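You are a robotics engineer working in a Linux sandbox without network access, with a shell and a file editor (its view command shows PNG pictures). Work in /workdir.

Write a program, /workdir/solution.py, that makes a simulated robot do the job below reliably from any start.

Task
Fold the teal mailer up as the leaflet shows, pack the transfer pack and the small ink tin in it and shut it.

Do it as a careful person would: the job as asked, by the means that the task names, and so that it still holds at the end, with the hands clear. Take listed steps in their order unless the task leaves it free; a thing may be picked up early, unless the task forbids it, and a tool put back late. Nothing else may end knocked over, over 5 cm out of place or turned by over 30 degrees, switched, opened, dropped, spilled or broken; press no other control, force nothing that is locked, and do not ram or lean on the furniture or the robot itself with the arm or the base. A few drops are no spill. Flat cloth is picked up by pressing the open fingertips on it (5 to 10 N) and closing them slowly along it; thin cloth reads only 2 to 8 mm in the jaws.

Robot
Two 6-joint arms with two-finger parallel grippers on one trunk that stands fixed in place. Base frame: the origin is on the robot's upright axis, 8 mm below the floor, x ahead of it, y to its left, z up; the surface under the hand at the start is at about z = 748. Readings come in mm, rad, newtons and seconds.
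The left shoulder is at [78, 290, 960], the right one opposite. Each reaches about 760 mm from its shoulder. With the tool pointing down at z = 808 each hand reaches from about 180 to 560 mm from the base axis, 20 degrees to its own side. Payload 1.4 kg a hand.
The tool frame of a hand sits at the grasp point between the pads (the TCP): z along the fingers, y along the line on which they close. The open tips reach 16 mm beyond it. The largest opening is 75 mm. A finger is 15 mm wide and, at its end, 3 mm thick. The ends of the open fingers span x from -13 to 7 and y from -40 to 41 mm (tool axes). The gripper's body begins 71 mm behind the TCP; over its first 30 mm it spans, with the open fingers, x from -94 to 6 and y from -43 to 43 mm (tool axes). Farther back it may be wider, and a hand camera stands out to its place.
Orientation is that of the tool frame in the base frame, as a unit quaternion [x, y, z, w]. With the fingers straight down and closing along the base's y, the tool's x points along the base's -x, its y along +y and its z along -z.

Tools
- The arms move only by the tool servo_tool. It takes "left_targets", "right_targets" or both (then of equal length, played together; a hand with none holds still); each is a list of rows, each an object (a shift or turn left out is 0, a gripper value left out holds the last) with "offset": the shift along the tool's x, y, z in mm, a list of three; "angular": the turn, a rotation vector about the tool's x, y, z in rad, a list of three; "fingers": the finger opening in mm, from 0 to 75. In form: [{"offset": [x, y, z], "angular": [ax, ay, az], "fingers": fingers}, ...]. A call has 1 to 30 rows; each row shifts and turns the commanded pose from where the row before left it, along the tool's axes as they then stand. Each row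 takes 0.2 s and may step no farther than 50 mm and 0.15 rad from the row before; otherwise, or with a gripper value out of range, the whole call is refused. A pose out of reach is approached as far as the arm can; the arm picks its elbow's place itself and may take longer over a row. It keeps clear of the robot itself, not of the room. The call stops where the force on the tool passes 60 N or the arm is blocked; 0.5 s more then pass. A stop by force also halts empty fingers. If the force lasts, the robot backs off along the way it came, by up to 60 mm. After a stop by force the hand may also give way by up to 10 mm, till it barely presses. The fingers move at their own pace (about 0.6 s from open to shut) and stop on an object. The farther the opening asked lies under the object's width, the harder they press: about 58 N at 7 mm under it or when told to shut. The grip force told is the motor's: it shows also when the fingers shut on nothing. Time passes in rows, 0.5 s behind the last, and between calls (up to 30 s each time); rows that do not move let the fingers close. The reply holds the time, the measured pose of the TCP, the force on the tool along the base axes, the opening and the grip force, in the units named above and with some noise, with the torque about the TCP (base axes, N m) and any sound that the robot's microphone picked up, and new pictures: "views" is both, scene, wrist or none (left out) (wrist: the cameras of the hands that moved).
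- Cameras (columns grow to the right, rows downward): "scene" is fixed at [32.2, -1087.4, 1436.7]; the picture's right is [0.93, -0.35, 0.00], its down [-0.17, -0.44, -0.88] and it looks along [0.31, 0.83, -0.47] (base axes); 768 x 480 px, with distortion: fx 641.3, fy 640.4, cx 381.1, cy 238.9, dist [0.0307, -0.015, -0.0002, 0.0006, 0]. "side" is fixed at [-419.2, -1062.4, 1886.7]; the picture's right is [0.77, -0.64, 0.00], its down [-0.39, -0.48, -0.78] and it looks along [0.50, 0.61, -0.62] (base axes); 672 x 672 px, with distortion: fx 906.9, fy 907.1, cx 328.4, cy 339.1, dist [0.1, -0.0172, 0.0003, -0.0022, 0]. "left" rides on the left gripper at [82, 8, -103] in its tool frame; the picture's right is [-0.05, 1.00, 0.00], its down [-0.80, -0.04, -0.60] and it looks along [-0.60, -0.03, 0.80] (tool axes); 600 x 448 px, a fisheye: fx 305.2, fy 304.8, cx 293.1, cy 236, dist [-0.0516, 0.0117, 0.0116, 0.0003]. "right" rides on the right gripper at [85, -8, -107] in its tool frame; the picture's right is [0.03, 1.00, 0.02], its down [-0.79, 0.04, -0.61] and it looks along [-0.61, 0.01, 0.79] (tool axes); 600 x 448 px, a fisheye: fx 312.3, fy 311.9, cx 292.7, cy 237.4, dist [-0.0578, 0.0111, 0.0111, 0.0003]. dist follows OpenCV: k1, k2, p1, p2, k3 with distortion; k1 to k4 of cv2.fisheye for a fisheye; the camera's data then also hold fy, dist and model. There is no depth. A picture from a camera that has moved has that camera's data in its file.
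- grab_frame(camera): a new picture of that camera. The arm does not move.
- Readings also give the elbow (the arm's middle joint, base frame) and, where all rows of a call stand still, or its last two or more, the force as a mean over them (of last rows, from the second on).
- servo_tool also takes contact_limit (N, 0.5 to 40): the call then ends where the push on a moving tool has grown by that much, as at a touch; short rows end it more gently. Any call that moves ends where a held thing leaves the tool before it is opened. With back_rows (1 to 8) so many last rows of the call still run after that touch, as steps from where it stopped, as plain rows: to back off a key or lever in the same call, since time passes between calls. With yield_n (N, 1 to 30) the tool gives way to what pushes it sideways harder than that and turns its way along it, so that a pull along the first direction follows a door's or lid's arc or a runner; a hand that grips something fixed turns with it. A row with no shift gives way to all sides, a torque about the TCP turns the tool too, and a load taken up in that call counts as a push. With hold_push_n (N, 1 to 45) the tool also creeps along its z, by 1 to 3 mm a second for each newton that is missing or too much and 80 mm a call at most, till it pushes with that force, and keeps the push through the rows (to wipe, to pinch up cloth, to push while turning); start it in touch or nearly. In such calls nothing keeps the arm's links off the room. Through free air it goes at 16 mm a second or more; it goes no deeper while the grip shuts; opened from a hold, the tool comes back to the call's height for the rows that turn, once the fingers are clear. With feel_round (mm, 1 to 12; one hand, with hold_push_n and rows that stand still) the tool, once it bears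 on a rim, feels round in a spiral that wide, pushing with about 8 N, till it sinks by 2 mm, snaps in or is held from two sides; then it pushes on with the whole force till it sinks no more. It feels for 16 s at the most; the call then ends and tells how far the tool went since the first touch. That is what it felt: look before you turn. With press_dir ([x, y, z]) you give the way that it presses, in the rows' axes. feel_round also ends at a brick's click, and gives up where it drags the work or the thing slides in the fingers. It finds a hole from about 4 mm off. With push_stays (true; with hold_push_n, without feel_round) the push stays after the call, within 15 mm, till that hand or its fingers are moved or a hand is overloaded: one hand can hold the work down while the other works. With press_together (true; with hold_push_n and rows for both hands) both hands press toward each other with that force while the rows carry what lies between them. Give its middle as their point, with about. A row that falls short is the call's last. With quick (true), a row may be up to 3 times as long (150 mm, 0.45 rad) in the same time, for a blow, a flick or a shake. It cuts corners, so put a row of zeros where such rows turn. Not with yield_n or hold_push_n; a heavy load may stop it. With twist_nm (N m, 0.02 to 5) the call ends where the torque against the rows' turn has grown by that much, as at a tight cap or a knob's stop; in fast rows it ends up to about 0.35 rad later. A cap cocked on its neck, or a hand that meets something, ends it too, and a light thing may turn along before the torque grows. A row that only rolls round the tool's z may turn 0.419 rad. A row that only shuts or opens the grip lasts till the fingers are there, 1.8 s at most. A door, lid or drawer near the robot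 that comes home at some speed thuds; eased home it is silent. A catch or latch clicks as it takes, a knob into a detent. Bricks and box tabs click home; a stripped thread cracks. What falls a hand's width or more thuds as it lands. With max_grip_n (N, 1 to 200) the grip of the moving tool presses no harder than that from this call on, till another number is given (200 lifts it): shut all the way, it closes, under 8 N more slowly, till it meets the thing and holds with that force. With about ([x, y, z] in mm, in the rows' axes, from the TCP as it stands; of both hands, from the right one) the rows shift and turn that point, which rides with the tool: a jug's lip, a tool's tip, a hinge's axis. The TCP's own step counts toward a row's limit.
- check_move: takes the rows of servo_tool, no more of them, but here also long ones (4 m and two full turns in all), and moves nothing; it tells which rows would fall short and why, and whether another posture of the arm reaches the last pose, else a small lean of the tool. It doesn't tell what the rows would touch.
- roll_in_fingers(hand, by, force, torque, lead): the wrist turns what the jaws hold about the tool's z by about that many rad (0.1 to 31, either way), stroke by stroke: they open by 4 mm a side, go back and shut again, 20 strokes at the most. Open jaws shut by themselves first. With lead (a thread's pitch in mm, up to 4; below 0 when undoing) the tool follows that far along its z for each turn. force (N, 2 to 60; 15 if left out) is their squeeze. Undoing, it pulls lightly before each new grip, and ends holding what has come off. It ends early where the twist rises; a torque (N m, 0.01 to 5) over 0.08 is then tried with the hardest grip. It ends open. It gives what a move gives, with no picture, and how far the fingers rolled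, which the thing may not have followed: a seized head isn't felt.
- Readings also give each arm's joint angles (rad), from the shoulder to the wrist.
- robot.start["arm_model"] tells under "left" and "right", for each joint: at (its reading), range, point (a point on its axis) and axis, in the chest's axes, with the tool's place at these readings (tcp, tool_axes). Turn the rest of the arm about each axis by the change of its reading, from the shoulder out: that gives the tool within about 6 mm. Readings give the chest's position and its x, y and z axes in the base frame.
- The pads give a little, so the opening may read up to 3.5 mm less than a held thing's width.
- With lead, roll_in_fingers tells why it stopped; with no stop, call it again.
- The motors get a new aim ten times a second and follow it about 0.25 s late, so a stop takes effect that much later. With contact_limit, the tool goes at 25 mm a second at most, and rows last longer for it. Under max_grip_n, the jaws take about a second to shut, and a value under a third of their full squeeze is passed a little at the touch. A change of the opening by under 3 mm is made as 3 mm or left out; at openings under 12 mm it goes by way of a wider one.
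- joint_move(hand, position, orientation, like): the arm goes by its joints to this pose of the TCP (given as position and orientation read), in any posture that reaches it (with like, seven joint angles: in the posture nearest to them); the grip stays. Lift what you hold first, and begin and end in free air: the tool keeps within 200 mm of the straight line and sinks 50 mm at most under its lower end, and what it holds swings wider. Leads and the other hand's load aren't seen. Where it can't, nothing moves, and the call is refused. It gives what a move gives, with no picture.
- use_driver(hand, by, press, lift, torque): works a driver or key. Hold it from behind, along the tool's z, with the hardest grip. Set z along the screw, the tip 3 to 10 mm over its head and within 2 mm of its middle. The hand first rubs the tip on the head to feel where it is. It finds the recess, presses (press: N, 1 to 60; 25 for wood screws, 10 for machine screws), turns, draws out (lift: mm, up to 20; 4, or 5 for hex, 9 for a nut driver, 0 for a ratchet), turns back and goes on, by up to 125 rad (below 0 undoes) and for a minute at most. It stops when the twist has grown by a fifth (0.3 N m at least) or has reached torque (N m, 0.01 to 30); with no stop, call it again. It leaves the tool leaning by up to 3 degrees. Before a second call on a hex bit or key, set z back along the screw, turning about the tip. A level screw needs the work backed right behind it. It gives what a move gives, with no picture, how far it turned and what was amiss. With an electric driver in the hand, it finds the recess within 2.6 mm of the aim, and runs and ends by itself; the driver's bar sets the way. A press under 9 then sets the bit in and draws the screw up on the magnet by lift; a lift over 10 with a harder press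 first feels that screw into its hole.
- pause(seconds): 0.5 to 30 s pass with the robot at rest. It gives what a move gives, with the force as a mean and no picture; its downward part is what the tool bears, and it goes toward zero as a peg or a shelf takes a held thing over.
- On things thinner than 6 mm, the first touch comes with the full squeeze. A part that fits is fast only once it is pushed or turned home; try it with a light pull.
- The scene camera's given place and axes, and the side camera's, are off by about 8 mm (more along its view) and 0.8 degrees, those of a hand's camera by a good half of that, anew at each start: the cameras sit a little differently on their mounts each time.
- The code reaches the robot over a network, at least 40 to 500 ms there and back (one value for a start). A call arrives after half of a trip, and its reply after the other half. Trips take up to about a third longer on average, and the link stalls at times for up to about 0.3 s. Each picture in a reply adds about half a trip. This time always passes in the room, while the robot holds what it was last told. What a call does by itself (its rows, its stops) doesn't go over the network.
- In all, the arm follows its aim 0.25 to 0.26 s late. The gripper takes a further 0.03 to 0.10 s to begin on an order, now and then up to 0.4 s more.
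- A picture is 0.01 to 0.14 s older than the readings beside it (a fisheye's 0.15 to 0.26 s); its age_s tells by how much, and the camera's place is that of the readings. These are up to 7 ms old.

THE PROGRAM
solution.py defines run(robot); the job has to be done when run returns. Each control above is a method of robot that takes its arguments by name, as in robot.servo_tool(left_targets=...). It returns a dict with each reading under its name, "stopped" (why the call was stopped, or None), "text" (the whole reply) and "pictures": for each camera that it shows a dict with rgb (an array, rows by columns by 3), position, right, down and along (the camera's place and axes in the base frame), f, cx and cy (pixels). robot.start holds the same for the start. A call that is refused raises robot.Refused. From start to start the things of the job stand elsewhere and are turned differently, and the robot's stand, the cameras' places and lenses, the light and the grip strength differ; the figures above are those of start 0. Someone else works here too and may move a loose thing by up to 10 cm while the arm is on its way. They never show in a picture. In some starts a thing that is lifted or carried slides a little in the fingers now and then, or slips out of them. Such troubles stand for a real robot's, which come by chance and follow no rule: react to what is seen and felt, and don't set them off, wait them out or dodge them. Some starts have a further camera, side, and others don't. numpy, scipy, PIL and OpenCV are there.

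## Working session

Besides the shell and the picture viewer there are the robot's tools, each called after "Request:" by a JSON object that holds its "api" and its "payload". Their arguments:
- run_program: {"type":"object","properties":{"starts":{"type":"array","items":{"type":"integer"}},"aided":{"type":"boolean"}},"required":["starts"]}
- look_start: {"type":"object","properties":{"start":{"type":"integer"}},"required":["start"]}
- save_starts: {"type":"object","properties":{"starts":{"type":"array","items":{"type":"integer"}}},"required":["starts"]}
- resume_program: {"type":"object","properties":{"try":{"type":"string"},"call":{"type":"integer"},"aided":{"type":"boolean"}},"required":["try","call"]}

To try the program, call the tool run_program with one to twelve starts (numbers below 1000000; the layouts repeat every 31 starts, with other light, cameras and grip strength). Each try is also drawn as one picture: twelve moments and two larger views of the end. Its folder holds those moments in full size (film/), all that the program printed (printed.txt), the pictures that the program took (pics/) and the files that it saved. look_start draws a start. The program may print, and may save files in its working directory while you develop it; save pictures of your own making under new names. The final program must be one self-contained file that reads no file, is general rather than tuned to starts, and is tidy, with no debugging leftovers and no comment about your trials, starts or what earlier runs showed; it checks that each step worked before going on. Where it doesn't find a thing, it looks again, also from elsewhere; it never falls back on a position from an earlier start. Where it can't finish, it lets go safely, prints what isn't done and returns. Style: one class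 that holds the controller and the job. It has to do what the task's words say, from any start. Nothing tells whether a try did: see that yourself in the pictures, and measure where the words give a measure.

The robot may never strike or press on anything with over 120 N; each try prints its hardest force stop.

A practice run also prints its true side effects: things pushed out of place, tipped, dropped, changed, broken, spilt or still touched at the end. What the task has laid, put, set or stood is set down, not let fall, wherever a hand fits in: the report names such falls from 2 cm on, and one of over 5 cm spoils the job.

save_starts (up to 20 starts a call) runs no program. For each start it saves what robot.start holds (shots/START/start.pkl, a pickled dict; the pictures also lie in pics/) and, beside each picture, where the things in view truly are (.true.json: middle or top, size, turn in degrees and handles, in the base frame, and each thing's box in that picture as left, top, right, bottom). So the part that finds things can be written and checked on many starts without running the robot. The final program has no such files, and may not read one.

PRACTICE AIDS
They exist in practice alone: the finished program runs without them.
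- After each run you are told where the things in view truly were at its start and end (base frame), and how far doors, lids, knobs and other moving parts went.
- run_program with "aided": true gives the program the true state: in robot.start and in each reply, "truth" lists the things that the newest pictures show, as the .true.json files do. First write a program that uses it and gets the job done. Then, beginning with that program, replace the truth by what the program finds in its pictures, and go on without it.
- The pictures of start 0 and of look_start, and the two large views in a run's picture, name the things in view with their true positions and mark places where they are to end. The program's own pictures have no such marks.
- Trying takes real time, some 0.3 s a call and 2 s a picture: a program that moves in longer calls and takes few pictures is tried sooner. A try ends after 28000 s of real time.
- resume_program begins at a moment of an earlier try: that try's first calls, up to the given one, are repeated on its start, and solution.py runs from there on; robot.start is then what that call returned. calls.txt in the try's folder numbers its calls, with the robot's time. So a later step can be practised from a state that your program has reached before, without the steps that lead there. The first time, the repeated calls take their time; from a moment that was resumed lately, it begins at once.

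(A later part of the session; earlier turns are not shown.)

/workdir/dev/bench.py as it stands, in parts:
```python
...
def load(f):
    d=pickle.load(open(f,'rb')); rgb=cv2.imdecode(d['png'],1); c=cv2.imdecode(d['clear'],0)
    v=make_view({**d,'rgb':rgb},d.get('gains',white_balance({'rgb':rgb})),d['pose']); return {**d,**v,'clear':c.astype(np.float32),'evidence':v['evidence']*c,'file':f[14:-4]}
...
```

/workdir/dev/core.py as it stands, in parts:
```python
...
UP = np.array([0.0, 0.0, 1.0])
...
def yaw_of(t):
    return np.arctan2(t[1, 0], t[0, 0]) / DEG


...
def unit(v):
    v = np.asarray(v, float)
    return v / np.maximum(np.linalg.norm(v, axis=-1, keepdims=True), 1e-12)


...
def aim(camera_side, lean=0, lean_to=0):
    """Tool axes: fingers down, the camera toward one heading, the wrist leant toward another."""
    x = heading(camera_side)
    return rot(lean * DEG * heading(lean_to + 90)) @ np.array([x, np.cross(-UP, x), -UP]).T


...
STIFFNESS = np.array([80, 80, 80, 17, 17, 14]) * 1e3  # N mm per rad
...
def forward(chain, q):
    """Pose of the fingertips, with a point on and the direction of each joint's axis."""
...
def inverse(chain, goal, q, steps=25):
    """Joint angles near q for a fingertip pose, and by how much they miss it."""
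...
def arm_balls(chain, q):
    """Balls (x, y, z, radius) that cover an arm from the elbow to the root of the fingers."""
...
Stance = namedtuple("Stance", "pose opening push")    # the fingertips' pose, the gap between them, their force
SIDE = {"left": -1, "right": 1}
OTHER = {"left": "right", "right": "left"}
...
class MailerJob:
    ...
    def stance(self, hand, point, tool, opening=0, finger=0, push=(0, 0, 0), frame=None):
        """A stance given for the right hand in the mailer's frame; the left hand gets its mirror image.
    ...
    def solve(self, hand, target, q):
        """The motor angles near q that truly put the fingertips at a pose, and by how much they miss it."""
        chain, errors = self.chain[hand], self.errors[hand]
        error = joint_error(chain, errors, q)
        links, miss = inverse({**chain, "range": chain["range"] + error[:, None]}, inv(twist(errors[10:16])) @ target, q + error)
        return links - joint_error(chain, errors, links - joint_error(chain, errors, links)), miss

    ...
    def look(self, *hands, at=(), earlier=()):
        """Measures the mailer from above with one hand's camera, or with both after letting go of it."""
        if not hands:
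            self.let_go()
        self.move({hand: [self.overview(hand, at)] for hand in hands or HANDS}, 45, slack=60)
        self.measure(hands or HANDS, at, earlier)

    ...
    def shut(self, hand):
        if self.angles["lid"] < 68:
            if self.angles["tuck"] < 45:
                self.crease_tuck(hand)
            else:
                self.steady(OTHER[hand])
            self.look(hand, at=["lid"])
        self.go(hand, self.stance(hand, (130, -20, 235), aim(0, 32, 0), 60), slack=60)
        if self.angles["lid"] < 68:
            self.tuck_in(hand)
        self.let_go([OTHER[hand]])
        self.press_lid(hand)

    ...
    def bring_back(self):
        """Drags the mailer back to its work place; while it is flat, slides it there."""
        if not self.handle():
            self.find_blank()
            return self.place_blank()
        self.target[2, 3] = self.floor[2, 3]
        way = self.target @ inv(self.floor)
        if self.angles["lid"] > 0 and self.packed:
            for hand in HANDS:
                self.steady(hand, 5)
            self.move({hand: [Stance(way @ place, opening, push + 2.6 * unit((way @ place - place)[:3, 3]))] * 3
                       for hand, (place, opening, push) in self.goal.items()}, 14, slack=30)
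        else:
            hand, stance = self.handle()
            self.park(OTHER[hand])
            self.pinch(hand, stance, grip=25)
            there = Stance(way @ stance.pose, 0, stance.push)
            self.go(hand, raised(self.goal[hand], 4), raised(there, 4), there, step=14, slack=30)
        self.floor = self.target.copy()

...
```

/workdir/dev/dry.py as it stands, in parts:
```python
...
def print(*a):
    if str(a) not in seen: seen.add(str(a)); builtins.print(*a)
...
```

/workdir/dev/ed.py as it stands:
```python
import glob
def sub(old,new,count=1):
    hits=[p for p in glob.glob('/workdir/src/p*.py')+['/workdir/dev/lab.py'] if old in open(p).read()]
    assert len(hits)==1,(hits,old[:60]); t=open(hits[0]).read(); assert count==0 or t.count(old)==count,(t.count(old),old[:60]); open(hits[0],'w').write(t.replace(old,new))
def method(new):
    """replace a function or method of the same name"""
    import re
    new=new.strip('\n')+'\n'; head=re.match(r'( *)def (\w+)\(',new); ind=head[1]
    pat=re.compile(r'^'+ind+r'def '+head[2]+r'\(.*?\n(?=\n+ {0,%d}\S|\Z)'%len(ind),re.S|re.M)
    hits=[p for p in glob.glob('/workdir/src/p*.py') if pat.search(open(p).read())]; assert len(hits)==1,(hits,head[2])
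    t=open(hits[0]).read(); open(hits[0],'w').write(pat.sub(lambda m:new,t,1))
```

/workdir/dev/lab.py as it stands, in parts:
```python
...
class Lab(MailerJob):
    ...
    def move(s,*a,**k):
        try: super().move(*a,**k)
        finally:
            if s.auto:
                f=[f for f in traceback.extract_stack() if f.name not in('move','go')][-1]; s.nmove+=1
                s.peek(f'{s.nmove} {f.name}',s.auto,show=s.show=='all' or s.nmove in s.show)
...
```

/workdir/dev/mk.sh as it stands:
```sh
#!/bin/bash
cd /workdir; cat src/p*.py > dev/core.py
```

Request:
{"api": "run_program", "payload": {"starts": [20,12,37,41], "aided": true}}

```text
start 20: the program ran to its end; ended at 1206 s after 657 calls; force stops 0; side effects: none; picture: runs/139_start20/film.png
truly, at the start (base frame, mm): teal mailer middle [537.0, 21.0, 749.0], turned 37.0 degrees; transfer pack middle [614.0, 258.0, 756.0], turned -97.0 degrees; teal mailer inside top [535.0, 24.0, 751.0], turned 37.0 degrees; small ink tin middle [340.0, -474.0, 757.0], turned 35.0 degrees; teal mailer tuck flap middle [372.0, 237.0, 749.0], turned to -0.0 degrees (shut 90.0, open 0.0); teal mailer lid middle [425.0, 168.0, 749.0], turned to -0.0 degrees (shut 90.0, open 0.0); teal mailer right lid wing middle [517.0, 238.0, 749.0], turned to 0.0 degrees (shut 90.0, open 0.0); teal mailer left lid wing middle [333.0, 98.0, 749.0], turned to 0.0 degrees (shut 90.0, open 0.0); teal mailer left inner wall middle [375.0, -103.0, 749.0], turned to 0.0 degrees (shut 90.0, open 0.0)
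truly, at the end (base frame, mm): teal mailer middle [425.0, -3.0, 749.0], turned -89.0 degrees; transfer pack middle [420.0, 31.0, 759.0], turned 91.0 degrees; teal mailer inside top [429.0, -3.0, 751.0], turned -89.0 degrees; small ink tin middle [424.0, -62.0, 760.0], turned 162.0 degrees; teal mailer right wall top middle [427.0, -103.0, 813.0], turned to 86.0 degrees (shut 90.0, open 0.0); teal mailer left wall top middle [422.0, 97.0, 812.0], turned to 88.8 degrees (shut 90.0, open 0.0); teal mailer right front ear middle [392.0, -104.0, 780.0], turned to 89.5 degrees (shut 90.0, open 0.0); teal mailer right outer wall middle [427.0, -107.0, 781.0], turned to 89.6 degrees (shut 90.0, open 0.0); teal mailer right lid wing middle [427.0, -95.0, 787.0], turned to 89.5 degrees (shut 90.0, open 0.0); teal mailer right inner wall middle [427.0, -100.0, 782.0], turned to 93.3 degrees (shut 90.0, open 0.0); teal mailer left front ear middle [388.0, 96.0, 780.0], turned to 89.5 degrees (shut 90.0, open 0.0); teal mailer left outer wall middle [422.0, 100.0, 781.0], turned to 89.6 degrees (shut 90.0, open 0.0); teal mailer left lid wing middle [423.0, 87.0, 787.0], turned to 93.9 degrees (shut 90.0, open 0.0); teal mailer left inner wall middle [422.0, 93.0, 781.0], turned to 90.5 degrees (shut 90.0, open 0.0); teal mailer right back ear middle [460.0, -103.0, 779.0], turned to 89.6 degrees (shut 90.0, open 0.0); teal mailer left back ear middle [456.0, 98.0, 779.0], turned to 89.6 degrees (shut 90.0, open 0.0)
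truly, parts that move: teal mailer tuck flap turns from 90 (shut) to 0 (open) degrees: -0 at the start, -0.2 to 123.7 on the way, 88.3 at the end; teal mailer lid turns from 90 (shut) to 0 (open) degrees: -0 at the start, -42.6 to 91.3 on the way, 91.3 at the end; teal mailer right lid wing turns from 90 (shut) to 0 (open) degrees: 0 at the start, 0 to 172 on the way, 89.5 at the end; teal mailer left lid wing turns from 90 (shut) to 0 (open) degrees: 0 at the start, -1 to 172 on the way, 93.9 at the end; teal mailer left inner wall turns from 90 (shut) to 0 (open) degrees: 0 at the start, 0 to 107 on the way, 90.5 at the end; teal mailer left back ear turns from 90 (shut) to 0 (open) degrees: 0 at the start, -1.7 to 172 on the way, 89.6 at the end; teal mailer back wall turns from 90 (shut) to 0 (open) degrees: -0 at the start, -0 to 91.2 on the way, 90.9 at the end; teal mailer left wall top turns from 90 (shut) to 0 (open) degrees: 0 at the start, -0.1 to 98.8 on the way, 88.8 at the end
Trying again: a move was cut short (left hand out of reach, approached as far as the arm can: row 15 (row 15: the arm would meet the other arm; short by 12.0 mm and 0.035 rad)).
Trying again: a finger came down on the transfer pack.
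The mailer is folded, packed and shut.

start 12: the program ran to its end; ended at 1149 s after 585 calls; force stops 0; side effects: none; picture: runs/139_start12/film.png
truly, at the start (base frame, mm): teal mailer middle [480.0, 30.0, 739.0], turned -135.0 degrees; transfer pack middle [454.0, 385.0, 748.0], turned 54.0 degrees; teal mailer inside top [482.0, 27.0, 741.0], turned -135.0 degrees; small ink tin middle [559.0, -481.0, 746.0], turned 68.0 degrees; teal mailer right inner wall middle [336.0, -116.0, 739.0], turned to 0.0 degrees (shut 90.0, open 0.0); teal mailer left front ear middle [504.0, 185.0, 739.0], turned to -0.0 degrees (shut 90.0, open 0.0)
truly, at the end (base frame, mm): teal mailer middle [410.0, 1.0, 739.0], turned -89.0 degrees; transfer pack middle [409.0, 34.0, 751.0], turned -90.0 degrees; teal mailer inside top [414.0, 1.0, 741.0], turned -89.0 degrees; small ink tin middle [411.0, -58.0, 749.0], turned -179.0 degrees; teal mailer left wall top middle [408.0, 101.0, 803.0], turned to 89.4 degrees (shut 90.0, open 0.0); teal mailer right wall top middle [412.0, -100.0, 803.0], turned to 88.0 degrees (shut 90.0, open 0.0); teal mailer left front ear middle [374.0, 100.0, 770.0], turned to 89.5 degrees (shut 90.0, open 0.0); teal mailer right front ear middle [377.0, -100.0, 770.0], turned to 89.5 degrees (shut 90.0, open 0.0); teal mailer left outer wall middle [408.0, 104.0, 771.0], turned to 89.6 degrees (shut 90.0, open 0.0); teal mailer left lid wing middle [409.0, 91.0, 777.0], turned to 94.2 degrees (shut 90.0, open 0.0); teal mailer left inner wall middle [408.0, 97.0, 772.0], turned to 89.9 degrees (shut 90.0, open 0.0); teal mailer right outer wall middle [412.0, -103.0, 771.0], turned to 89.6 degrees (shut 90.0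, open 0.0); teal mailer right lid wing middle [412.0, -92.0, 777.0], turned to 89.1 degrees (shut 90.0, open 0.0); teal mailer right inner wall middle [412.0, -96.0, 772.0], turned to 91.3 degrees (shut 90.0, open 0.0); teal mailer left back ear middle [442.0, 101.0, 769.0], turned to 89.6 degrees (shut 90.0, open 0.0); teal mailer right back ear middle [445.0, -99.0, 769.0], turned to 89.6 degrees (shut 90.0, open 0.0)
truly, parts that move: teal mailer right inner wall turns from 90 (shut) to 0 (open) degrees: 0 at the start, 0 to 112 on the way, 91.3 at the end; teal mailer left front ear turns from 90 (shut) to 0 (open) degrees: -0 at the start, -70 to 161.8 on the way, 89.5 at the end; teal mailer right front ear turns from 90 (shut) to 0 (open) degrees: -0 at the start, -70.1 to 162.3 on the way, 89.5 at the end; teal mailer front wall turns from 90 (shut) to 0 (open) degrees: 0 at the start, 0 to 158.7 on the way, 89.2 at the end; teal mailer right outer wall turns from 90 (shut) to 0 (open) degrees: 0 at the start, 0 to 90.4 on the way, 89.6 at the end; teal mailer right wall top turns from 90 (shut) to 0 (open) degrees: 0 at the start, 0 to 98 on the way, 88 at the end; teal mailer right back ear turns from 90 (shut) to 0 (open) degrees: 0 at the start, 0 to 172 on the way, 89.6 at the end; teal mailer left outer wall turns from 90 (shut) to 0 (open) degrees: 0 at the start, 0 to 90.4 on the way, 89.6 at the end
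The mailer is folded, packed and shut.

start 37: the program ran to its end; ended at 881 s after 517 calls; force stops 0; side effects: none; picture: runs/139_start37/film.png
truly, at the start (base frame, mm): teal mailer middle [461.0, -16.0, 740.0], turned -38.0 degrees; transfer pack middle [304.0, 322.0, 748.0], turned 168.0 degrees; teal mailer inside top [464.0, -13.0, 741.0], turned -38.0 degrees; small ink tin middle [484.0, -335.0, 747.0], turned -18.0 degrees; teal mailer left inner wall middle [301.0, 110.0, 740.0], turned to 0.0 degrees (shut 90.0, open 0.0); teal mailer left wall top middle [328.0, 89.0, 740.0], turned to 0.0 degrees (shut 90.0, open 0.0); teal mailer left outer wall middle [355.0, 68.0, 740.0], turned to 0.0 degrees (shut 90.0, open 0.0); teal mailer left front ear middle [304.0, -9.0, 740.0], turned to -0.0 degrees (shut 90.0, open 0.0); teal mailer left back ear middle [418.0, 135.0, 740.0], turned to 0.0 degrees (shut 90.0, open 0.0); teal mailer front wall middle [404.0, -89.0, 740.0], turned to 0.0 degrees (shut 90.0, open 0.0); teal mailer left lid wing middle [486.0, 201.0, 740.0], turned to 0.0 degrees (shut 90.0, open 0.0); teal mailer back wall middle [519.0, 57.0, 740.0], turned to -0.0 degrees (shut 90.0, open 0.0); teal mailer lid middle [576.0, 129.0, 740.0], turned to -0.0 degrees (shut 90.0, open 0.0); teal mailer right front ear middle [504.0, -167.0, 740.0], turned to -0.0 degrees (shut 90.0, open 0.0)
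truly, at the end (base frame, mm): teal mailer middle [416.0, -8.0, 740.0], turned -92.0 degrees; transfer pack middle [414.0, 20.0, 751.0], turned 87.0 degrees; teal mailer inside top [420.0, -8.0, 741.0], turned -92.0 degrees; small ink tin middle [413.0, -64.0, 750.0], turned 75.0 degrees; teal mailer right wall top middle [412.0, -108.0, 803.0], turned to 85.3 degrees (shut 90.0, open 0.0); teal mailer left wall top middle [420.0, 93.0, 803.0], turned to 88.9 degrees (shut 90.0, open 0.0); teal mailer left front ear middle [385.0, 94.0, 771.0], turned to 89.5 degrees (shut 90.0, open 0.0); teal mailer right front ear middle [378.0, -106.0, 771.0], turned to 89.5 degrees (shut 90.0, open 0.0); teal mailer right outer wall middle [412.0, -111.0, 772.0], turned to 89.6 degrees (shut 90.0, open 0.0); teal mailer left outer wall middle [420.0, 96.0, 772.0], turned to 89.6 degrees (shut 90.0, open 0.0); teal mailer right lid wing middle [413.0, -100.0, 777.0], turned to 89.1 degrees (shut 90.0, open 0.0); teal mailer right inner wall middle [413.0, -104.0, 773.0], turned to 94.1 degrees (shut 90.0, open 0.0); teal mailer left lid wing middle [420.0, 83.0, 777.0], turned to 93.8 degrees (shut 90.0, open 0.0); teal mailer left inner wall middle [420.0, 89.0, 772.0], turned to 90.4 degrees (shut 90.0, open 0.0); teal mailer right back ear middle [446.0, -109.0, 770.0], turned to 89.6 degrees (shut 90.0, open 0.0); teal mailer left back ear middle [453.0, 91.0, 770.0], turned to 89.6 degrees (shut 90.0, open 0.0)
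truly, parts that move: teal mailer left inner wall turns from 90 (shut) to 0 (open) degrees: 0 at the start, 0 to 108.9 on the way, 90.4 at the end; teal mailer left wall top turns from 90 (shut) to 0 (open) degrees: 0 at the start, 0 to 91.6 on the way, 88.9 at the end; teal mailer left outer wall turns from 90 (shut) to 0 (open) degrees: 0 at the start, 0 to 90.4 on the way, 89.6 at the end; teal mailer left front ear turns from 90 (shut) to 0 (open) degrees: -0 at the start, -73.5 to 161.6 on the way, 89.5 at the end; teal mailer left back ear turns from 90 (shut) to 0 (open) degrees: 0 at the start, 0 to 172 on the way, 89.6 at the end; teal mailer front wall turns from 90 (shut) to 0 (open) degrees: 0 at the start, 0 to 159.8 on the way, 89.2 at the end; teal mailer left lid wing turns from 90 (shut) to 0 (open) degrees: 0 at the start, 0 to 172 on the way, 93.8 at the end; teal mailer back wall turns from 90 (shut) to 0 (open) degrees: -0 at the start, -0 to 92 on the way, 91.2 at the end
The mailer is folded, packed and shut.

start 41: the program ran to its end; ended at 977 s after 558 calls; force stops 0; side effects: none; picture: runs/139_start41/film.png
truly, at the start (base frame, mm): teal mailer middle [499.0, 16.0, 746.0], turned 21.0 degrees; transfer pack middle [363.0, 369.0, 753.0], turned 120.0 degrees; teal mailer inside top [498.0, 20.0, 748.0], turned 21.0 degrees; small ink tin middle [436.0, -328.0, 754.0], turned -145.0 degrees; teal mailer left lid wing middle [325.0, 148.0, 746.0], turned to 0.0 degrees (shut 90.0, open 0.0); teal mailer left inner wall middle [309.0, -57.0, 746.0], turned to 0.0 degrees (shut 90.0, open 0.0); teal mailer left wall top middle [341.0, -45.0, 746.0], turned to 0.0 degrees (shut 90.0, open 0.0); teal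 mailer left back ear middle [347.0, 56.0, 746.0], turned to 0.0 degrees (shut 90.0, open 0.0); teal mailer left outer wall middle [373.0, -32.0, 746.0], turned to 0.0 degrees (shut 90.0, open 0.0); teal mailer left front ear middle [413.0, -115.0, 746.0], turned to -0.0 degrees (shut 90.0, open 0.0); teal mailer lid middle [433.0, 188.0, 746.0], turned to -0.0 degrees (shut 90.0, open 0.0); teal mailer back wall middle [466.0, 103.0, 746.0], turned to -0.0 degrees (shut 90.0, open 0.0); teal mailer tuck flap middle [402.0, 270.0, 746.0], turned to -0.0 degrees (shut 90.0, open 0.0); teal mailer front wall middle [532.0, -71.0, 746.0], turned to 0.0 degrees (shut 90.0, open 0.0); teal mailer right lid wing middle [541.0, 230.0, 746.0], turned to 0.0 degrees (shut 90.0, open 0.0); teal mailer right back ear middle [585.0, 147.0, 746.0], turned to 0.0 degrees (shut 90.0, open 0.0)
truly, at the end (base frame, mm): teal mailer middle [422.0, -4.0, 746.0], turned -94.0 degrees; transfer pack middle [425.0, 26.0, 756.0], turned 85.0 degrees; teal mailer inside top [426.0, -4.0, 748.0], turned -94.0 degrees; small ink tin middle [418.0, -61.0, 757.0], turned -55.0 degrees; teal mailer left wall top middle [429.0, 96.0, 809.0], turned to 89.5 degrees (shut 90.0, open 0.0); teal mailer right wall top middle [415.0, -104.0, 810.0], turned to 87.0 degrees (shut 90.0, open 0.0); teal mailer left front ear middle [395.0, 98.0, 777.0], turned to 89.5 degrees (shut 90.0, open 0.0); teal mailer right front ear middle [381.0, -101.0, 777.0], turned to 89.5 degrees (shut 90.0, open 0.0); teal mailer left outer wall middle [430.0, 99.0, 778.0], turned to 89.6 degrees (shut 90.0, open 0.0); teal mailer left lid wing middle [429.0, 86.0, 784.0], turned to 94.2 degrees (shut 90.0, open 0.0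); teal mailer left inner wall middle [429.0, 92.0, 778.0], turned to 89.9 degrees (shut 90.0, open 0.0); teal mailer right outer wall middle [415.0, -107.0, 778.0], turned to 89.6 degrees (shut 90.0, open 0.0); teal mailer right lid wing middle [416.0, -96.0, 784.0], turned to 89.1 degrees (shut 90.0, open 0.0); teal mailer right inner wall middle [415.0, -100.0, 779.0], turned to 92.3 degrees (shut 90.0, open 0.0); teal mailer left back ear middle [463.0, 94.0, 776.0], turned to 89.6 degrees (shut 90.0, open 0.0); teal mailer right back ear middle [449.0, -106.0, 776.0], turned to 89.6 degrees (shut 90.0, open 0.0)
truly, parts that move: teal mailer left lid wing turns from 90 (shut) to 0 (open) degrees: 0 at the start, 0 to 172 on the way, 94.2 at the end; teal mailer left inner wall turns from 90 (shut) to 0 (open) degrees: 0 at the start, 0 to 111.7 on the way, 89.9 at the end; teal mailer left wall top turns from 90 (shut) to 0 (open) degrees: 0 at the start, 0 to 99.2 on the way, 89.5 at the end; teal mailer left back ear turns from 90 (shut) to 0 (open) degrees: 0 at the start, 0 to 172 on the way, 89.6 at the end; teal mailer left outer wall turns from 90 (shut) to 0 (open) degrees: 0 at the start, 0 to 90.4 on the way, 89.6 at the end; teal mailer left front ear turns from 90 (shut) to 0 (open) degrees: -0 at the start, -77.6 to 160.6 on the way, 89.5 at the end; teal mailer lid turns from 90 (shut) to 0 (open) degrees: -0 at the start, -41 to 90.9 on the way, 90.9 at the end; teal mailer back wall turns from 90 (shut) to 0 (open) degrees: -0 at the start, -0 to 91.9 on the way, 91.1 at the end
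The mailer is folded, packed and shut.
```

```bash
cd /workdir; ./S 4
```

```text
## 139_start12 slide20>[400 0]-90 =[402 0]-91 >calibrate >L wing >L wing >R wing @138 Lw=95 >lift_front R @161 | box[1 4] lift_front 168 Rfe=32 @175 F=24 | box[1 4] >raise_front R @190 F=48 @199 Rfe=0 @215 F=88 Lfe=-34 Rfe=-34 >turn_ear L @220 Rw=95 @229 Lfe=8 >turn_ear L @243 Lfe=86 >turn_ear R @248 | box[2 5] @257 Rfe=8 >turn_ear R @271 Rfe=85 | box[1 4] >L back ear @294 Lbe=96 | box[0 4] >R back ear @299 | box[0 4] ERR F-5 @317 Rbe=96 | box[2 5] ERR F-7 >fold_side R @337 B=89 lid=-39 Lbe=87 Lw=84 Rbe=90 ERR F-9 Lbe+8 lift_side @354 ERR F-5 Lbe+5 click, click tabs@19 roll_side @370 Lbe=91 Ro=90 Rt=81 Ri=98 ERR Rt-11 press_side @378 Rt=89 ERR Rt-11 @384 Rfe=90 Ri=90 >fold_side L @393 Rw=89 lift_side @410 Lw=95 ERR Lw-10 KEY stopped in row 17 (L) L the tool click, click tabs@19 roll_side @427 Lfe=90 Lo=90 Lt=83 Li=96 ERR Lt-10 Lw-9 press_side @435 Lt=90 Li=90 ERR Lt-16 Lw-9 >pack pack >put_in pack filled 7488 [-31 -2 12] [480 151 7] >pack tin >put_in tin set_aside filled 9584 [-31 -2 12] [56 -1 10] >shut L shut 517 lid=5 tuck=63 ERR tuck+57 KEY stopped in row 3 (L) L the tool @529 lid=15 tuck=52 >bring_back >bring_back >bring_back >shut L shut 567 KEY stopped in row 8 (L) L the tool END lid13 tuck52
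The mailer is folded, packed and shut. 
## 139_start20 rake set_aside =[507 16]41 slide8>[460 -92]6 =[473 -90]8 slide16>[400 0]-90 =[545 -40]-26 slide18>[400 0]-90 =[541 -38]-27 slide16>[400 0]-90 =[526 -48]-38 slide18>[400 0]-90 =[400 -2]-86 (flat ok) >fold_side R @402 B=91 lid=-39 Lbe=90 Lw=86 Rbe=90 lift_side click, click tabs@24 roll_side @437 lid=-34 Rfe=90 Rt=81 Ri=98 ERR Rt+7 press_side @445 Ro=90 Rt=88 @451 Ri=91 >fold_side L @460 Rw=89 | box[-2 -4] lift_side @477 lid=-40 Lw=94 ERR Lw-8 click, click tabs@19 roll_side @494 Lfe=90 Lo=90 Lt=85 Li=94 ERR Lw-8 KEY L hand out of reach, approached as far as the arm can row 15 (row 15: the arm would meet the other arm; short by 12.0 mm and 0.035 rad) press_side TROUBLE 496 a move was cut short (L hand out of reach, approached as far as the arm can: row 15 (row 15: the arm would meet the other arm; short by 12.0 mm and ['fold_side:1757', 'press_side:1729'] KEY R hand out of reach, approached as far as the arm can row 2 (row 2: the arm would meet the other arm; short by 6.0 mm and 0.017 rad) KEY R hand out of reach, approached as far as the arm can row 1 (row 1: the arm would meet the other arm; short by 7.0 mm and 0.017 rad) KEY R hand out of reach, approached as far as the arm can row 1 (row 1: the arm would meet the other arm; short by 4.0 mm and 0.017 rad) KEY R hand out of reach, approached as far as the arm can row 1 (row 1: the arm would meet the other arm; short by 5.0 mm and 0.017 rad) KEY R hand out of reach, approached as far as the arm can row 1 (row 1: the arm would me
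The mailer is folded, packed and shut. 
## 139_start37 set_aside =[452 -5]-37 slide18>[400 0]-90 =[402 -2]-89 (flat ok) >fold_side R @333 B=92 lid=-42 Lbe=89 Lw=85 Rbe=89 lift_side click, click tabs@24 roll_side @368 Rfe=90 Rt=80 Ri=100 press_side @376 Ro=90 Rt=87 Ri=92 ERR Rt-8 >fold_side L @391 Rw=90 lift_side @408 Lw=94 ERR Lw-9 KEY stopped in row 17 (L) L the tool click, click tabs@19 roll_side @425 Lfe=90 Lo=90 Lt=83 Li=97 ERR Lt-6 Lw-9 press_side @433 Lt=89 Li=90 ERR Lt-12 Lw-9 >pack pack >put_in pack filled 7264 [-28 -2 11] [326 73 7] >pack tin >put_in tin filled 9440 [-28 -2 11] [57 -0 10] >shut L shut 500 lid=4 tuck=64 END lid4 tuck64
The mailer is folded, packed and shut. 
## 139_start41 set_aside =[493 30]23 slide8>[438 26]-2 =[433 23]-3 slide18>[400 0]-90 =[395 -8]-88 >calibrate >L wing >R wing @149 Lw=94 >lift_front R lift_front 179 @184 ERR F+6 >lift_front R @189 ERR F+5 lift_front 196 Rfe=35 @203 F=23 >raise_front R @218 F=45 @227 Rfe=0 @243 F=90 Lfe=-40 Rfe=-40 >bring_back >turn_ear L @258 Rw=93 @267 Lfe=6 >turn_ear L @281 Lfe=85 >turn_ear R @295 Rfe=7 >turn_ear R @309 Rfe=85 >L back ear @314 | box[0 4] @332 Lbe=94 >R back ear @355 Rbe=93 >fold_side R @375 B=91 lid=-39 Lbe=87 Rbe=89 lift_side click, click tabs@24 roll_side @410 Lbe=91 Ro=90 Rt=80 Ri=99 ERR Rt+9 press_side @418 Rt=87 Ri=92 ERR Rt-9 @424 Rfe=90 >fold_side L @433 Rw=88 | box[-1 4] lift_side @450 | box[0 4] click, click tabs@19 roll_side @466 Lfe=90 Lo=90 Lt=82 Li=97 press_side @474 Lt=90 Li=90 ERR Lt-19 >pack pack >put_in pack filled 6992 [-29 -2 10] [325 20 8] >pack tin >put_in tin filled 9472 [-30 -1 10] [56 -0 11] >shut L shut 541 lid=3 tuck=63 ERR lid+7 tuck-13 END lid3 tuck63
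The mailer is folded, packed and shut. 
```

View /workdir/v/a.png

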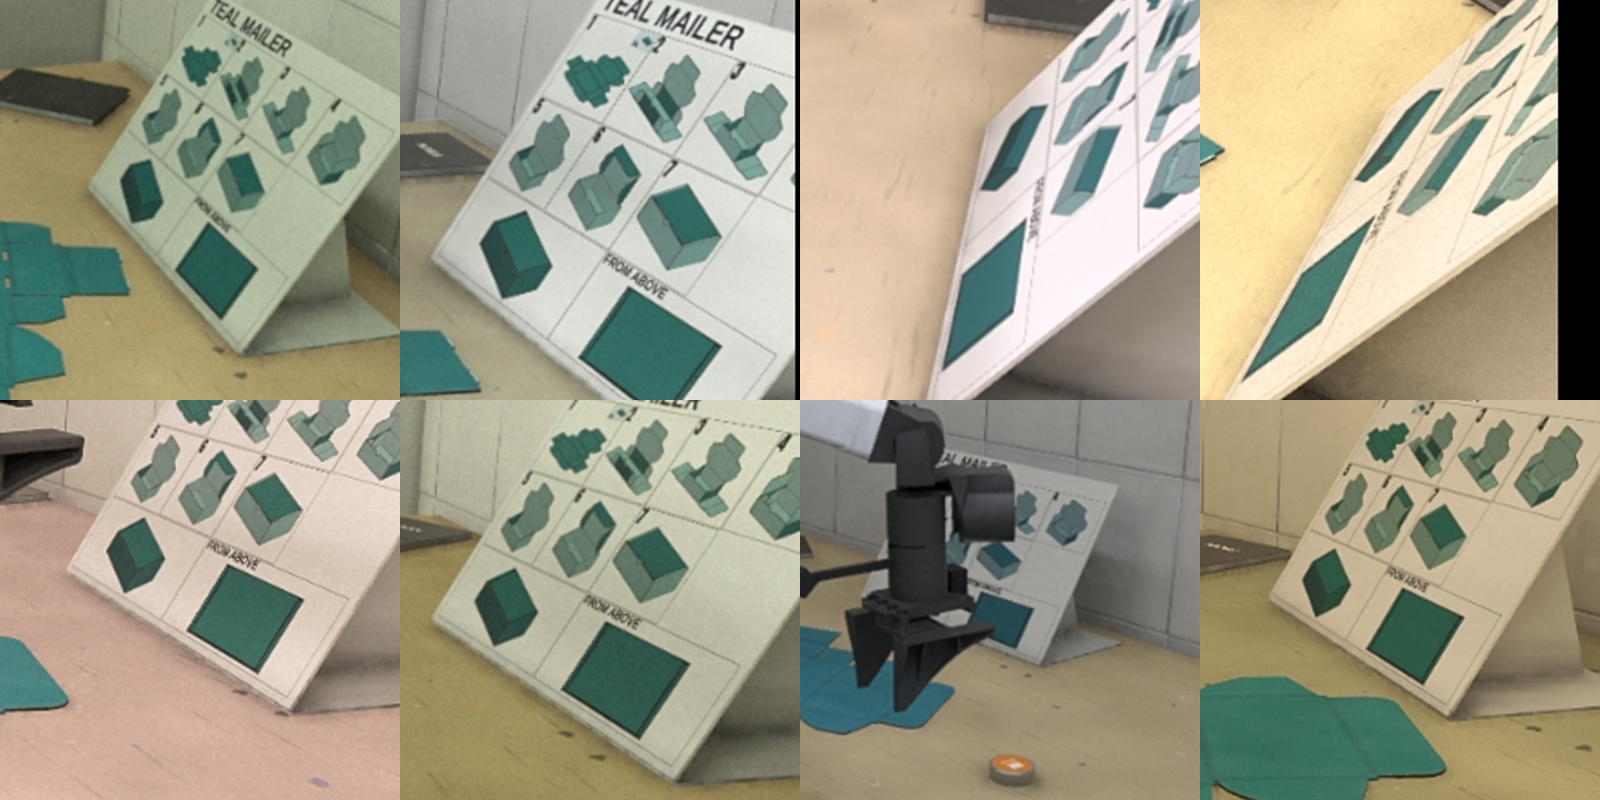

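```bash
cd /workdir; grep -A40 ">> shut" runs/139_start12/log.txt | cut -c1-170; echo; sed -n '/TROUBLE 496/,$p' runs/139_start20/log.txt | grep -v "KEY right hand out" | cut -c1-170; sed -n '517,528p' runs/139_start12/calls.txt
```

```text
>> shut left
shut 517 lid=5 tuck=63 | box[1 2] yaw-1  ERR tuck+57 
   KEY stopped in row 3 (left hand) the held thing left the tool; the commanded pose is now the measured one
attempt 529 lid=15 tuck=52 | box[2 2] yaw0   
>> bring_back
attempt 540  | box[1 2] yaw-0   
>> bring_back
attempt 551  | box[1 2] yaw-0   
>> bring_back
attempt 562  | box[1 2] yaw-1   
>> shut left
shut 567  | box[-1  3] yaw-0   
   KEY stopped in row 8 (left hand) the held thing left the tool; the commanded pose is now the measured one
attempt 579  | box[1 2] yaw-0   
END lid13 tuck52

TROUBLE 496 a move was cut short (left hand out of reach, approached as far as the arm can: row 15 (row 15: the arm would meet the other arm; short by 12.0 mm and ['fold_
   KEY left hand out of reach, approached as far as the arm can row 1 (row 1: the arm would meet the other arm; short by 5.0 mm and 0.017 rad)
   KEY left hand out of reach, approached as far as the arm can row 1 (row 1: the arm would meet the other arm; short by 3.0 mm and 0.017 rad)
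   KEY left hand out of reach, approached as far as the arm can row 1 (row 1: the arm would meet the other arm; short by 5.0 mm and 0.017 rad)
find_mailer 513 Lt=89 Li=91 | box[-1  4] yaw-1  ERR Lt-14 
find_mailer 517  | box[-1  2] yaw-1  ERR Lt-23 
>> bring_back
attempt 527  | box[1 3] yaw0  ERR Lo-6 Lt-22 
>> fold_side left
fold_side 536  | box[-2  0] yaw-1  ERR Lt-19 
   KEY left hand out of reach, approached as far as the arm can row 5 (row 5: the arm would meet the other arm; short by 5.0 mm and 0.017 rad)
   KEY left hand out of reach, approached as far as the arm can row 1 (row 1: the arm would meet the other arm; short by 5.0 mm and 0.017 rad)
   KEY left hand out of reach, approached as far as the arm can row 1 (row 1: the arm would meet the other arm; short by 5.0 mm and 0.017 rad)
   KEY left hand out of reach, approached as far as the arm can row 1 (row 1: the arm would meet the other arm; short by 5.0 mm and 0.017 rad)
   KEY left hand out of reach, approached as far as the arm can row 1 (row 1: the arm would meet the other arm; short by 4.0 mm and 0.017 rad)
   KEY left hand out of reach, approached as far as the arm can row 1 (row 1: the arm would meet the other arm; short by 5.0 mm and 0.017 rad)
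press_side
fold_side 550  | box[ 1 -1] yaw-1  ERR Lt-10 
attempt 556  | box[0 2] yaw-1   
>> pack transfer pack
>> put_in transfer pack
TROUBLE 565 a finger came down on the transfer pack ['put_in:1350', 'pick:1280']
find_mailer 575  | box[0 4] yaw-0   
find_mailer 579  | box[0 2] yaw-1   
filled 624 [-382.  101.    7.] [469. -93.   8.]
>> put_in transfer pack
attempt 598  | box[1 2] yaw-1   
filled 6496 [-34.  -3.  10.] [469. -93.   8.]
attempt 602  | box[1 2] yaw-1   
>> pack small ink tin
>> put_in small ink tin
attempt 621  | box[-1  3] yaw-1   
filled 8720 [-34.  -3.  10.] [59. -2. 11.]
attempt 625  | box[0 2] yaw-1   
>> shut left
shut 640 lid=3 tuck=65 | box[1 1] yaw-1   
attempt 651  | box[0 2] yaw-1   
END lid3 tuck65
517 986.5 s grab_frame
518 991.0 s servo_tool
519 992.6 s servo_tool
520 997.4 s servo_tool
521 1000.2 s servo_tool
522 1002.6 s servo_tool
523 1007.6 s servo_tool
524 1009.0 s servo_tool
525 1011.0 s servo_tool
526 1014.7 s servo_tool
527 1016.0 s pause
528 1016.2 s grab_frame
```

```bash
cd /workdir; cat src/p21_tracking.py; cat dev/multi.sh; cd /tmp; cat > h.py <<'EOF'
import sys; sys.path.insert(0,'/workdir/dev')
from lab import *
for r,cs in(('139_start12',(517,529,540,551,562,567)),('139_start20',(402,437,451,460,477,494,517,527,536,550))):
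    for c in cs:
        d=pickle.load(open(f'/workdir/runs/{r}/c{c}.pkl','rb')); print(c,d['floor'][:2,3],round(yaw_of(d['floor'])),end='; ')
    print(d['target'][:2,3])
EOF
python3 h.py; /workdir/dev/multi.sh "139_start12 517 lid" "139_start41 541 lid" "139_start37 500 lid"
```

```text
# ------------------------------------------------------------------ following the mailer as it is folded

def fold_choices():
    """For each part of the mailer: its creases, and the sets of angles at which it may be found."""
    rolled = np.array([(0, 0, 0), (26, 0, 0), (44, 14, 0), (48, 36, 14), (50, 50, 52), (70, 60, 80), (90, 72, 90), (90, 88, 92)])
    rolling = np.concatenate([np.linspace(a, b, 6, endpoint=False) for a, b in zip(rolled, rolled[1:])]
                             + [rolled[-1:], np.mgrid[20:53:4, 0:41:10, 1:2].reshape(3, -1).T, np.mgrid[46:55:4, 28:45:8, 60:73:6].reshape(3, -1).T])
    backs = np.r_[np.mgrid[0:1, 0:91:6, -60:31:6].reshape(3, -1).T, np.mgrid[6:13:6, 24:55:6, -48:1:6].reshape(3, -1).T]
    choices = {"back": (["floor", "back", "lid"], backs), "front": (["front"], np.c_[0:120:3]),
               "lid": (["lid", "tuck"], np.mgrid[-58:91:4, -30:121:10].reshape(2, -1).T)}
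    for side in HANDS:
        choices[f"{side} wall"] = ([f"{side} {part}" for part in ("outer", "top", "inner")], rolling)
        for flap, least in (("front ear", -66), ("back ear", 0), ("wing", 0)):
            choices[f"{side} {flap}"] = ([f"{side} {flap}"], np.c_[least:115:3])
    return choices


FOLD_CHOICES = fold_choices()
PANEL_RIMS = [np.c_[np.linspace(o, np.roll(o, -1, 0), 4, endpoint=False, axis=1).reshape(-1, 2), np.zeros(4 * len(o))]
              for _, _, _, o in PANELS.values()]


def cover(views, floor, angles):
    """How well the model's silhouette covers the teal in the pictures and nothing else, with no card under the table."""
    rims = [apply(t, rim) for t, rim in zip(panel_poses(floor, angles).values(), PANEL_RIMS)]
    total = 2 * min(0.0, np.concatenate(rims)[:, 2].min() - floor[2, 3] + 3) * (abs(angles["floor"]) < 3)
    for view in views:
        evidence = view["evidence"][::2, ::2]
        mask = np.zeros(evidence.shape, np.uint8)
        for corners in np.split((project(view, np.concatenate(rims)) * 8).astype(np.int32), np.cumsum([len(r) for r in rims[:-1]])):
            cv2.fillPoly(mask, [corners], 1, shift=4)
        total += evidence[mask > 0].sum() / 12
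    return total


def search_floor(views, floor, angles):
    """The rough place of a mailer that has been pushed."""
    def climb(place):
        best = cover(views, place, angles)
        for step in (40, 40, 40, 20, 20, 20, 10, 10, 10, 5, 5):
            for x, y, yaw in step * np.r_[np.eye(3), -np.eye(3)] * (1, 1, 0.4):
                other = place @ flat_pose(x, y, 0, yaw)
                score = cover(views, other, angles)
                if score > best:
                    best, place = score, other
        return best, place

    return max((climb(floor @ flat_pose(0, 0, 0, yaw)) for yaw in (0, -40, 40)), key=lambda found: found[0])[1]


def search_fold(views, floor, angles, part, doubt):
    """The angles of one part that suit the pictures best; those expected, unless the pictures outweigh the doubt."""
    creases, choices = FOLD_CHOICES[part]
    numbers = np.flatnonzero(np.isin(EDGE_PANEL, [list(PANELS).index(name) for name in creases]))

    def edges(bent):
        total = 0.0
        for view in views:
            _, _, uv, normal, kind = outline_in(view, panel_poses(floor, bent), numbers)
            total += (np.isfinite(find_edges(view, uv, normal, kind, 2)) - np.where(kind == SHADE_STEP, 0.3, 0.45)).sum()
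        return total

    expected = [angles[name] for name in creases]
    options = [{**angles, **dict(zip(creases, choice))} for choice in [expected, *choices]]
    surprise = doubt * np.r_[0, 2 + 0.03 * np.abs(choices - expected).max(1)]
    scores = np.array([cover(views, floor, bent) for bent in options]) - surprise
    likely = [k for k in np.argsort(-scores)[:50] if scores[k] > scores.max() - 40]
    return options[max(likely, key=lambda k: scores[k] + edges(options[k]))]


def track(views, floor, angles, parts, locked):
    """Finds the mailer's place and folds in pictures, from where it should be.

    The named parts may be at any angle; the locked creases don't move.
    """
    def fitted(place, bent, reaches=(8, 5, 3, 2, 2)):
        loose = {name: 2.5 for name, angle in bent.items() if abs(angle) > 4 and name not in locked}
        return fit_mailer(views, place, bent, (6, 6, 1e-3, 3), loose, reaches=reaches)

    def merit(fit):
        return fit["count"] * fit["share"]

    def searched(place, bent):
        fit = fitted(place, bent, (12, 7, 4, 2))
        place = fit["floor"] if fit["share"] > 0.45 else place
        for part in free:
            if part in parts:
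                bent = search_fold(views, place, bent, part, 1)
        fit = fitted(place, bent)
        for _ in range(2):
            amiss = [part for part in free if (part in parts or len(views) > 1 or fit["share"] < 0.75)
                     and any(fit["hits"][name] < 0.6 * fit["due"][name] - 3 for name in FOLD_CHOICES[part][0])]
            if not amiss:
                break
            place = fit["floor"] if fit["share"] > 0.45 else place
            for part in amiss:
                bent = search_fold(views, place, bent, part, 1 if part in parts else 4)
            fit = max(fit, fitted(place, bent), key=merit)
        return fit

    free = [part for part, (creases, _) in FOLD_CHOICES.items() if locked.isdisjoint(creases)]
    best = searched(floor, angles)
    for _ in range(2):
        if best["share"] < 0.75:
            floor = search_floor(views, floor, angles)
            other = searched(floor, angles)
            best, angles = max(best, other, key=merit), other["angles"]
    return best
#!/bin/bash
# multi.sh "run calls parts;..." : several tracker fits side by side
cd /tmp; rm -f /tmp/part*.png /workdir/v/a.png; i=0
for a in "$@"; do eval python3 /workdir/dev/t7.py $a | sed -E "s/'[A-Za-z]+': \(0, 0, [0-9]+, [0-9]+\),? ?//g; s/[',]//g"; cp /workdir/v/a.png /tmp/part$i.png; i=$((i+1)); done
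python3 - <<'P'
import cv2,glob,numpy as np
ims=[x for f in sorted(glob.glob('/tmp/part*.png')) for im in [cv2.imread(f)] for x in np.split(im,im.shape[1]//600,1)]
c=3 if len(ims)!=4 else 2; c=min(c,len(ims)); ims+=[ims[0]*0]*(-len(ims)%c)
cv2.imwrite('/workdir/v/a.png',np.vstack([np.hstack(ims[i:i+c]) for i in range(0,len(ims),c)]))
P
517 [403.4   5.8] -93; 529 [365.9   1.1] -86; 540 [376.3  -0.4] -88; 551 [383.1  -0.2] -88; 562 [388.2  -0.9] -89; 567 [386.8   1.1] -89; [400.   0.]
402 [397.8  -8.5] -87; 437 [401.4  -9.9] -86; 451 [399.2  -9.5] -86; 460 [407.8 -11.5] -86; 477 [400.6 -11.8] -85; 494 [404.2  -9.1] -86; 517 [402.  -11.4] -87; 527 [397.8  -7.9] -90; 536 [399. -13.] -89; 550 [400.8  -9.8] -89; [400.   0.]
176 0.93 {B: (90 91 0 0) F: (90 89 62 66) lid: (3 4 0 0) tuck: (66 121 24 29) Lbe: (90 90 0 1) Lfe: (90 90 10 10) Lo: (90 89 35 35) Lt: (90 89 17 17) Li: (90 89 2 2) Lw: (95 94 9 9) Rbe: (90 90 0 0) Rfe: (90 90 0 0) Ro: (90 90 0 2) Rt: (90 90 7 7) Ri: (90 90 0 0) Rw: (89 90 9 11)} [-0.7  0.9]
175 0.9 {B: (90 90 0 0) F: (90 89 64 68) lid: (3 2 23 24) tuck: (66 60 0 0) Lbe: (90 90 0 1) Lfe: (90 90 3 8) Lo: (90 89 35 35) Lt: (90 90 15 15) Li: (90 90 2 2) Lw: (96 95 8 9) Rbe: (90 90 0 0) Rfe: (90 90 0 0) Ro: (90 91 0 2) Rt: (90 90 8 8) Ri: (90 90 0 0) Rw: (89 90 16 21)} [-1.7  2.6]
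97 0.97 {B: (90 91 0 0) F: (90 88 0 0) lid: (3 2 0 0) tuck: (66 66 5 5) Lbe: (90 90 0 0) Lfe: (90 89 11 11) Lo: (90 89 35 36) Lt: (90 89 15 15) Li: (90 89 2 2) Lw: (96 93 8 8) Rbe: (90 90 0 0) Rfe: (90 90 0 1) Ro: (90 90 1 2) Rt: (90 90 7 7) Ri: (90 90 0 0) Rw: (91 91 12 12)} [-0.3  0. ]
```

View /workdir/v/a.png

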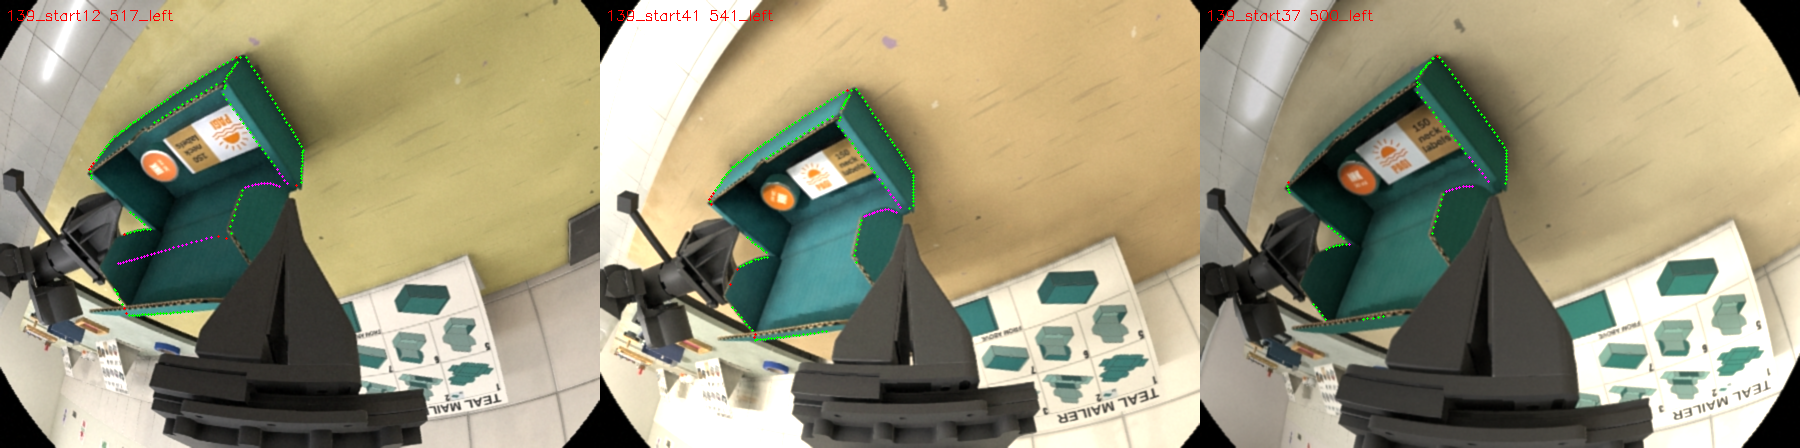

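```bash
cd /workdir; cat > /tmp/e.py <<'EOF'
import sys; sys.path.insert(0,'/workdir/dev')
from ed import *
sub('''            self.look(hand, at=["lid"])
''','''            self.look(hand)
''')
sub('''    choices = {"back": (["floor", "back", "lid"], backs), "front": (["front"], np.c_[0:120:3]),
               "lid": (["lid", "tuck"], np.mgrid[-58:91:4, -30:121:10].reshape(2, -1).T)}
''','''    lids = np.r_[np.mgrid[-58:91:4, -30:81:10].reshape(2, -1).T, np.mgrid[62:91:4, 90:121:10].reshape(2, -1).T]
    choices = {"back": (["floor", "back", "lid"], backs), "front": (["front"], np.c_[0:120:3]), "lid": (["lid", "tuck"], lids)}
''')
sub('''            self.move({hand: [Stance(way @ place, opening, push + 2.6 * unit((way @ place - place)[:3, 3]))] * 3
''','''            self.move({hand: [goal._replace(push=self.floor[:3, :3] @ (-6 * SIDE[hand], 0, -2))] for hand, goal in self.goal.items()})
            self.move({hand: [Stance(way @ place, opening, push + 2.6 * unit((way @ place - place)[:3, 3]))] * 3
''')
EOF
python3 /tmp/e.py
cat > solution.py <<'EOF'
import sys; sys.path.insert(0,'/workdir/dev')
from lab import *
@guarded
def run(robot):
  for st,h in(('139_start20/c494','left'),('139_start37/c425','left'),('139_start41/c466','left'),('139_start12/c427','left'),('139_start20/c437','right'),('139_start37/c368','right')):
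    s=Lab(robot,st); o=[]
    B=arm_balls(s.chain[OTHER[h]],inverse(s.chain[OTHER[h]],s.command[OTHER[h]],s.aimed[OTHER[h]])[0])
    for lean in(0,8,15):
      for F in(26,45):
        top=s.stance(h,(99,-8,66),aim(0,lean,0),44,push=-F*UP); q=s.solve(h,top.pose,s.aimed[h])[0]; t,p,ax=forward(s.chain[h],q); d=np.cross(ax,t[:3,3]-p)@top.push/STIFFNESS
        A=arm_balls(s.chain[h],q+d); D=np.linalg.norm(A[:,None,:3]-B[None,:,:3],axis=2)-A[:,None,3]-B[None,:,3]; o.append(f"{lean}/{F}:{D.min():.0f}{[int(i) for i in np.unravel_index(D.argmin(),D.shape)]} {abs(d).max():.2f}")
    print(st,*o)
EOF
python3 dev/dry.py 2>&1 | tail; cat /tmp/dry/err.txt
```

```text
8 139_start20/c494 0/26:32[7, 7] 0.13 0/45:56[7, 13] 0.22 8/26:60[7, 7] 0.13 8/45:83[7, 7] 0.22 15/26:86[7, 7] 0.13 15/45:107[7, 7] 0.22
139_start37/c425 0/26:28[7, 7] 0.13 0/45:53[7, 7] 0.22 8/26:57[7, 7] 0.13 8/45:77[7, 7] 0.22 15/26:82[7, 7] 0.13 15/45:101[7, 7] 0.22
139_start41/c466 0/26:46[7, 7] 0.13 0/45:66[7, 7] 0.22 8/26:74[7, 7] 0.13 8/45:91[7, 7] 0.22 15/26:99[7, 7] 0.13 15/45:114[7, 7] 0.22
139_start12/c427 0/26:52[7, 7] 0.13 0/45:70[7, 7] 0.22 8/26:80[7, 7] 0.13 8/45:95[7, 7] 0.22 15/26:104[7, 7] 0.13 15/45:118[7, 7] 0.22
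139_start20/c437 0/26:66[12, 12] 0.13 0/45:72[7, 12] 0.22 8/26:79[13, 7] 0.13 8/45:99[7, 7] 0.22 15/26:92[13, 7] 0.13 15/45:120[7, 7] 0.22
139_start37/c368 0/26:70[12, 12] 0.12 0/45:74[7, 12] 0.21 8/26:85[13, 7] 0.12 8/45:103[7, 12] 0.21 15/26:97[13, 7] 0.12 15/45:120[12, 12] 0.21
dry donecat: /tmp/dry/err.txt: No such file or directory
```

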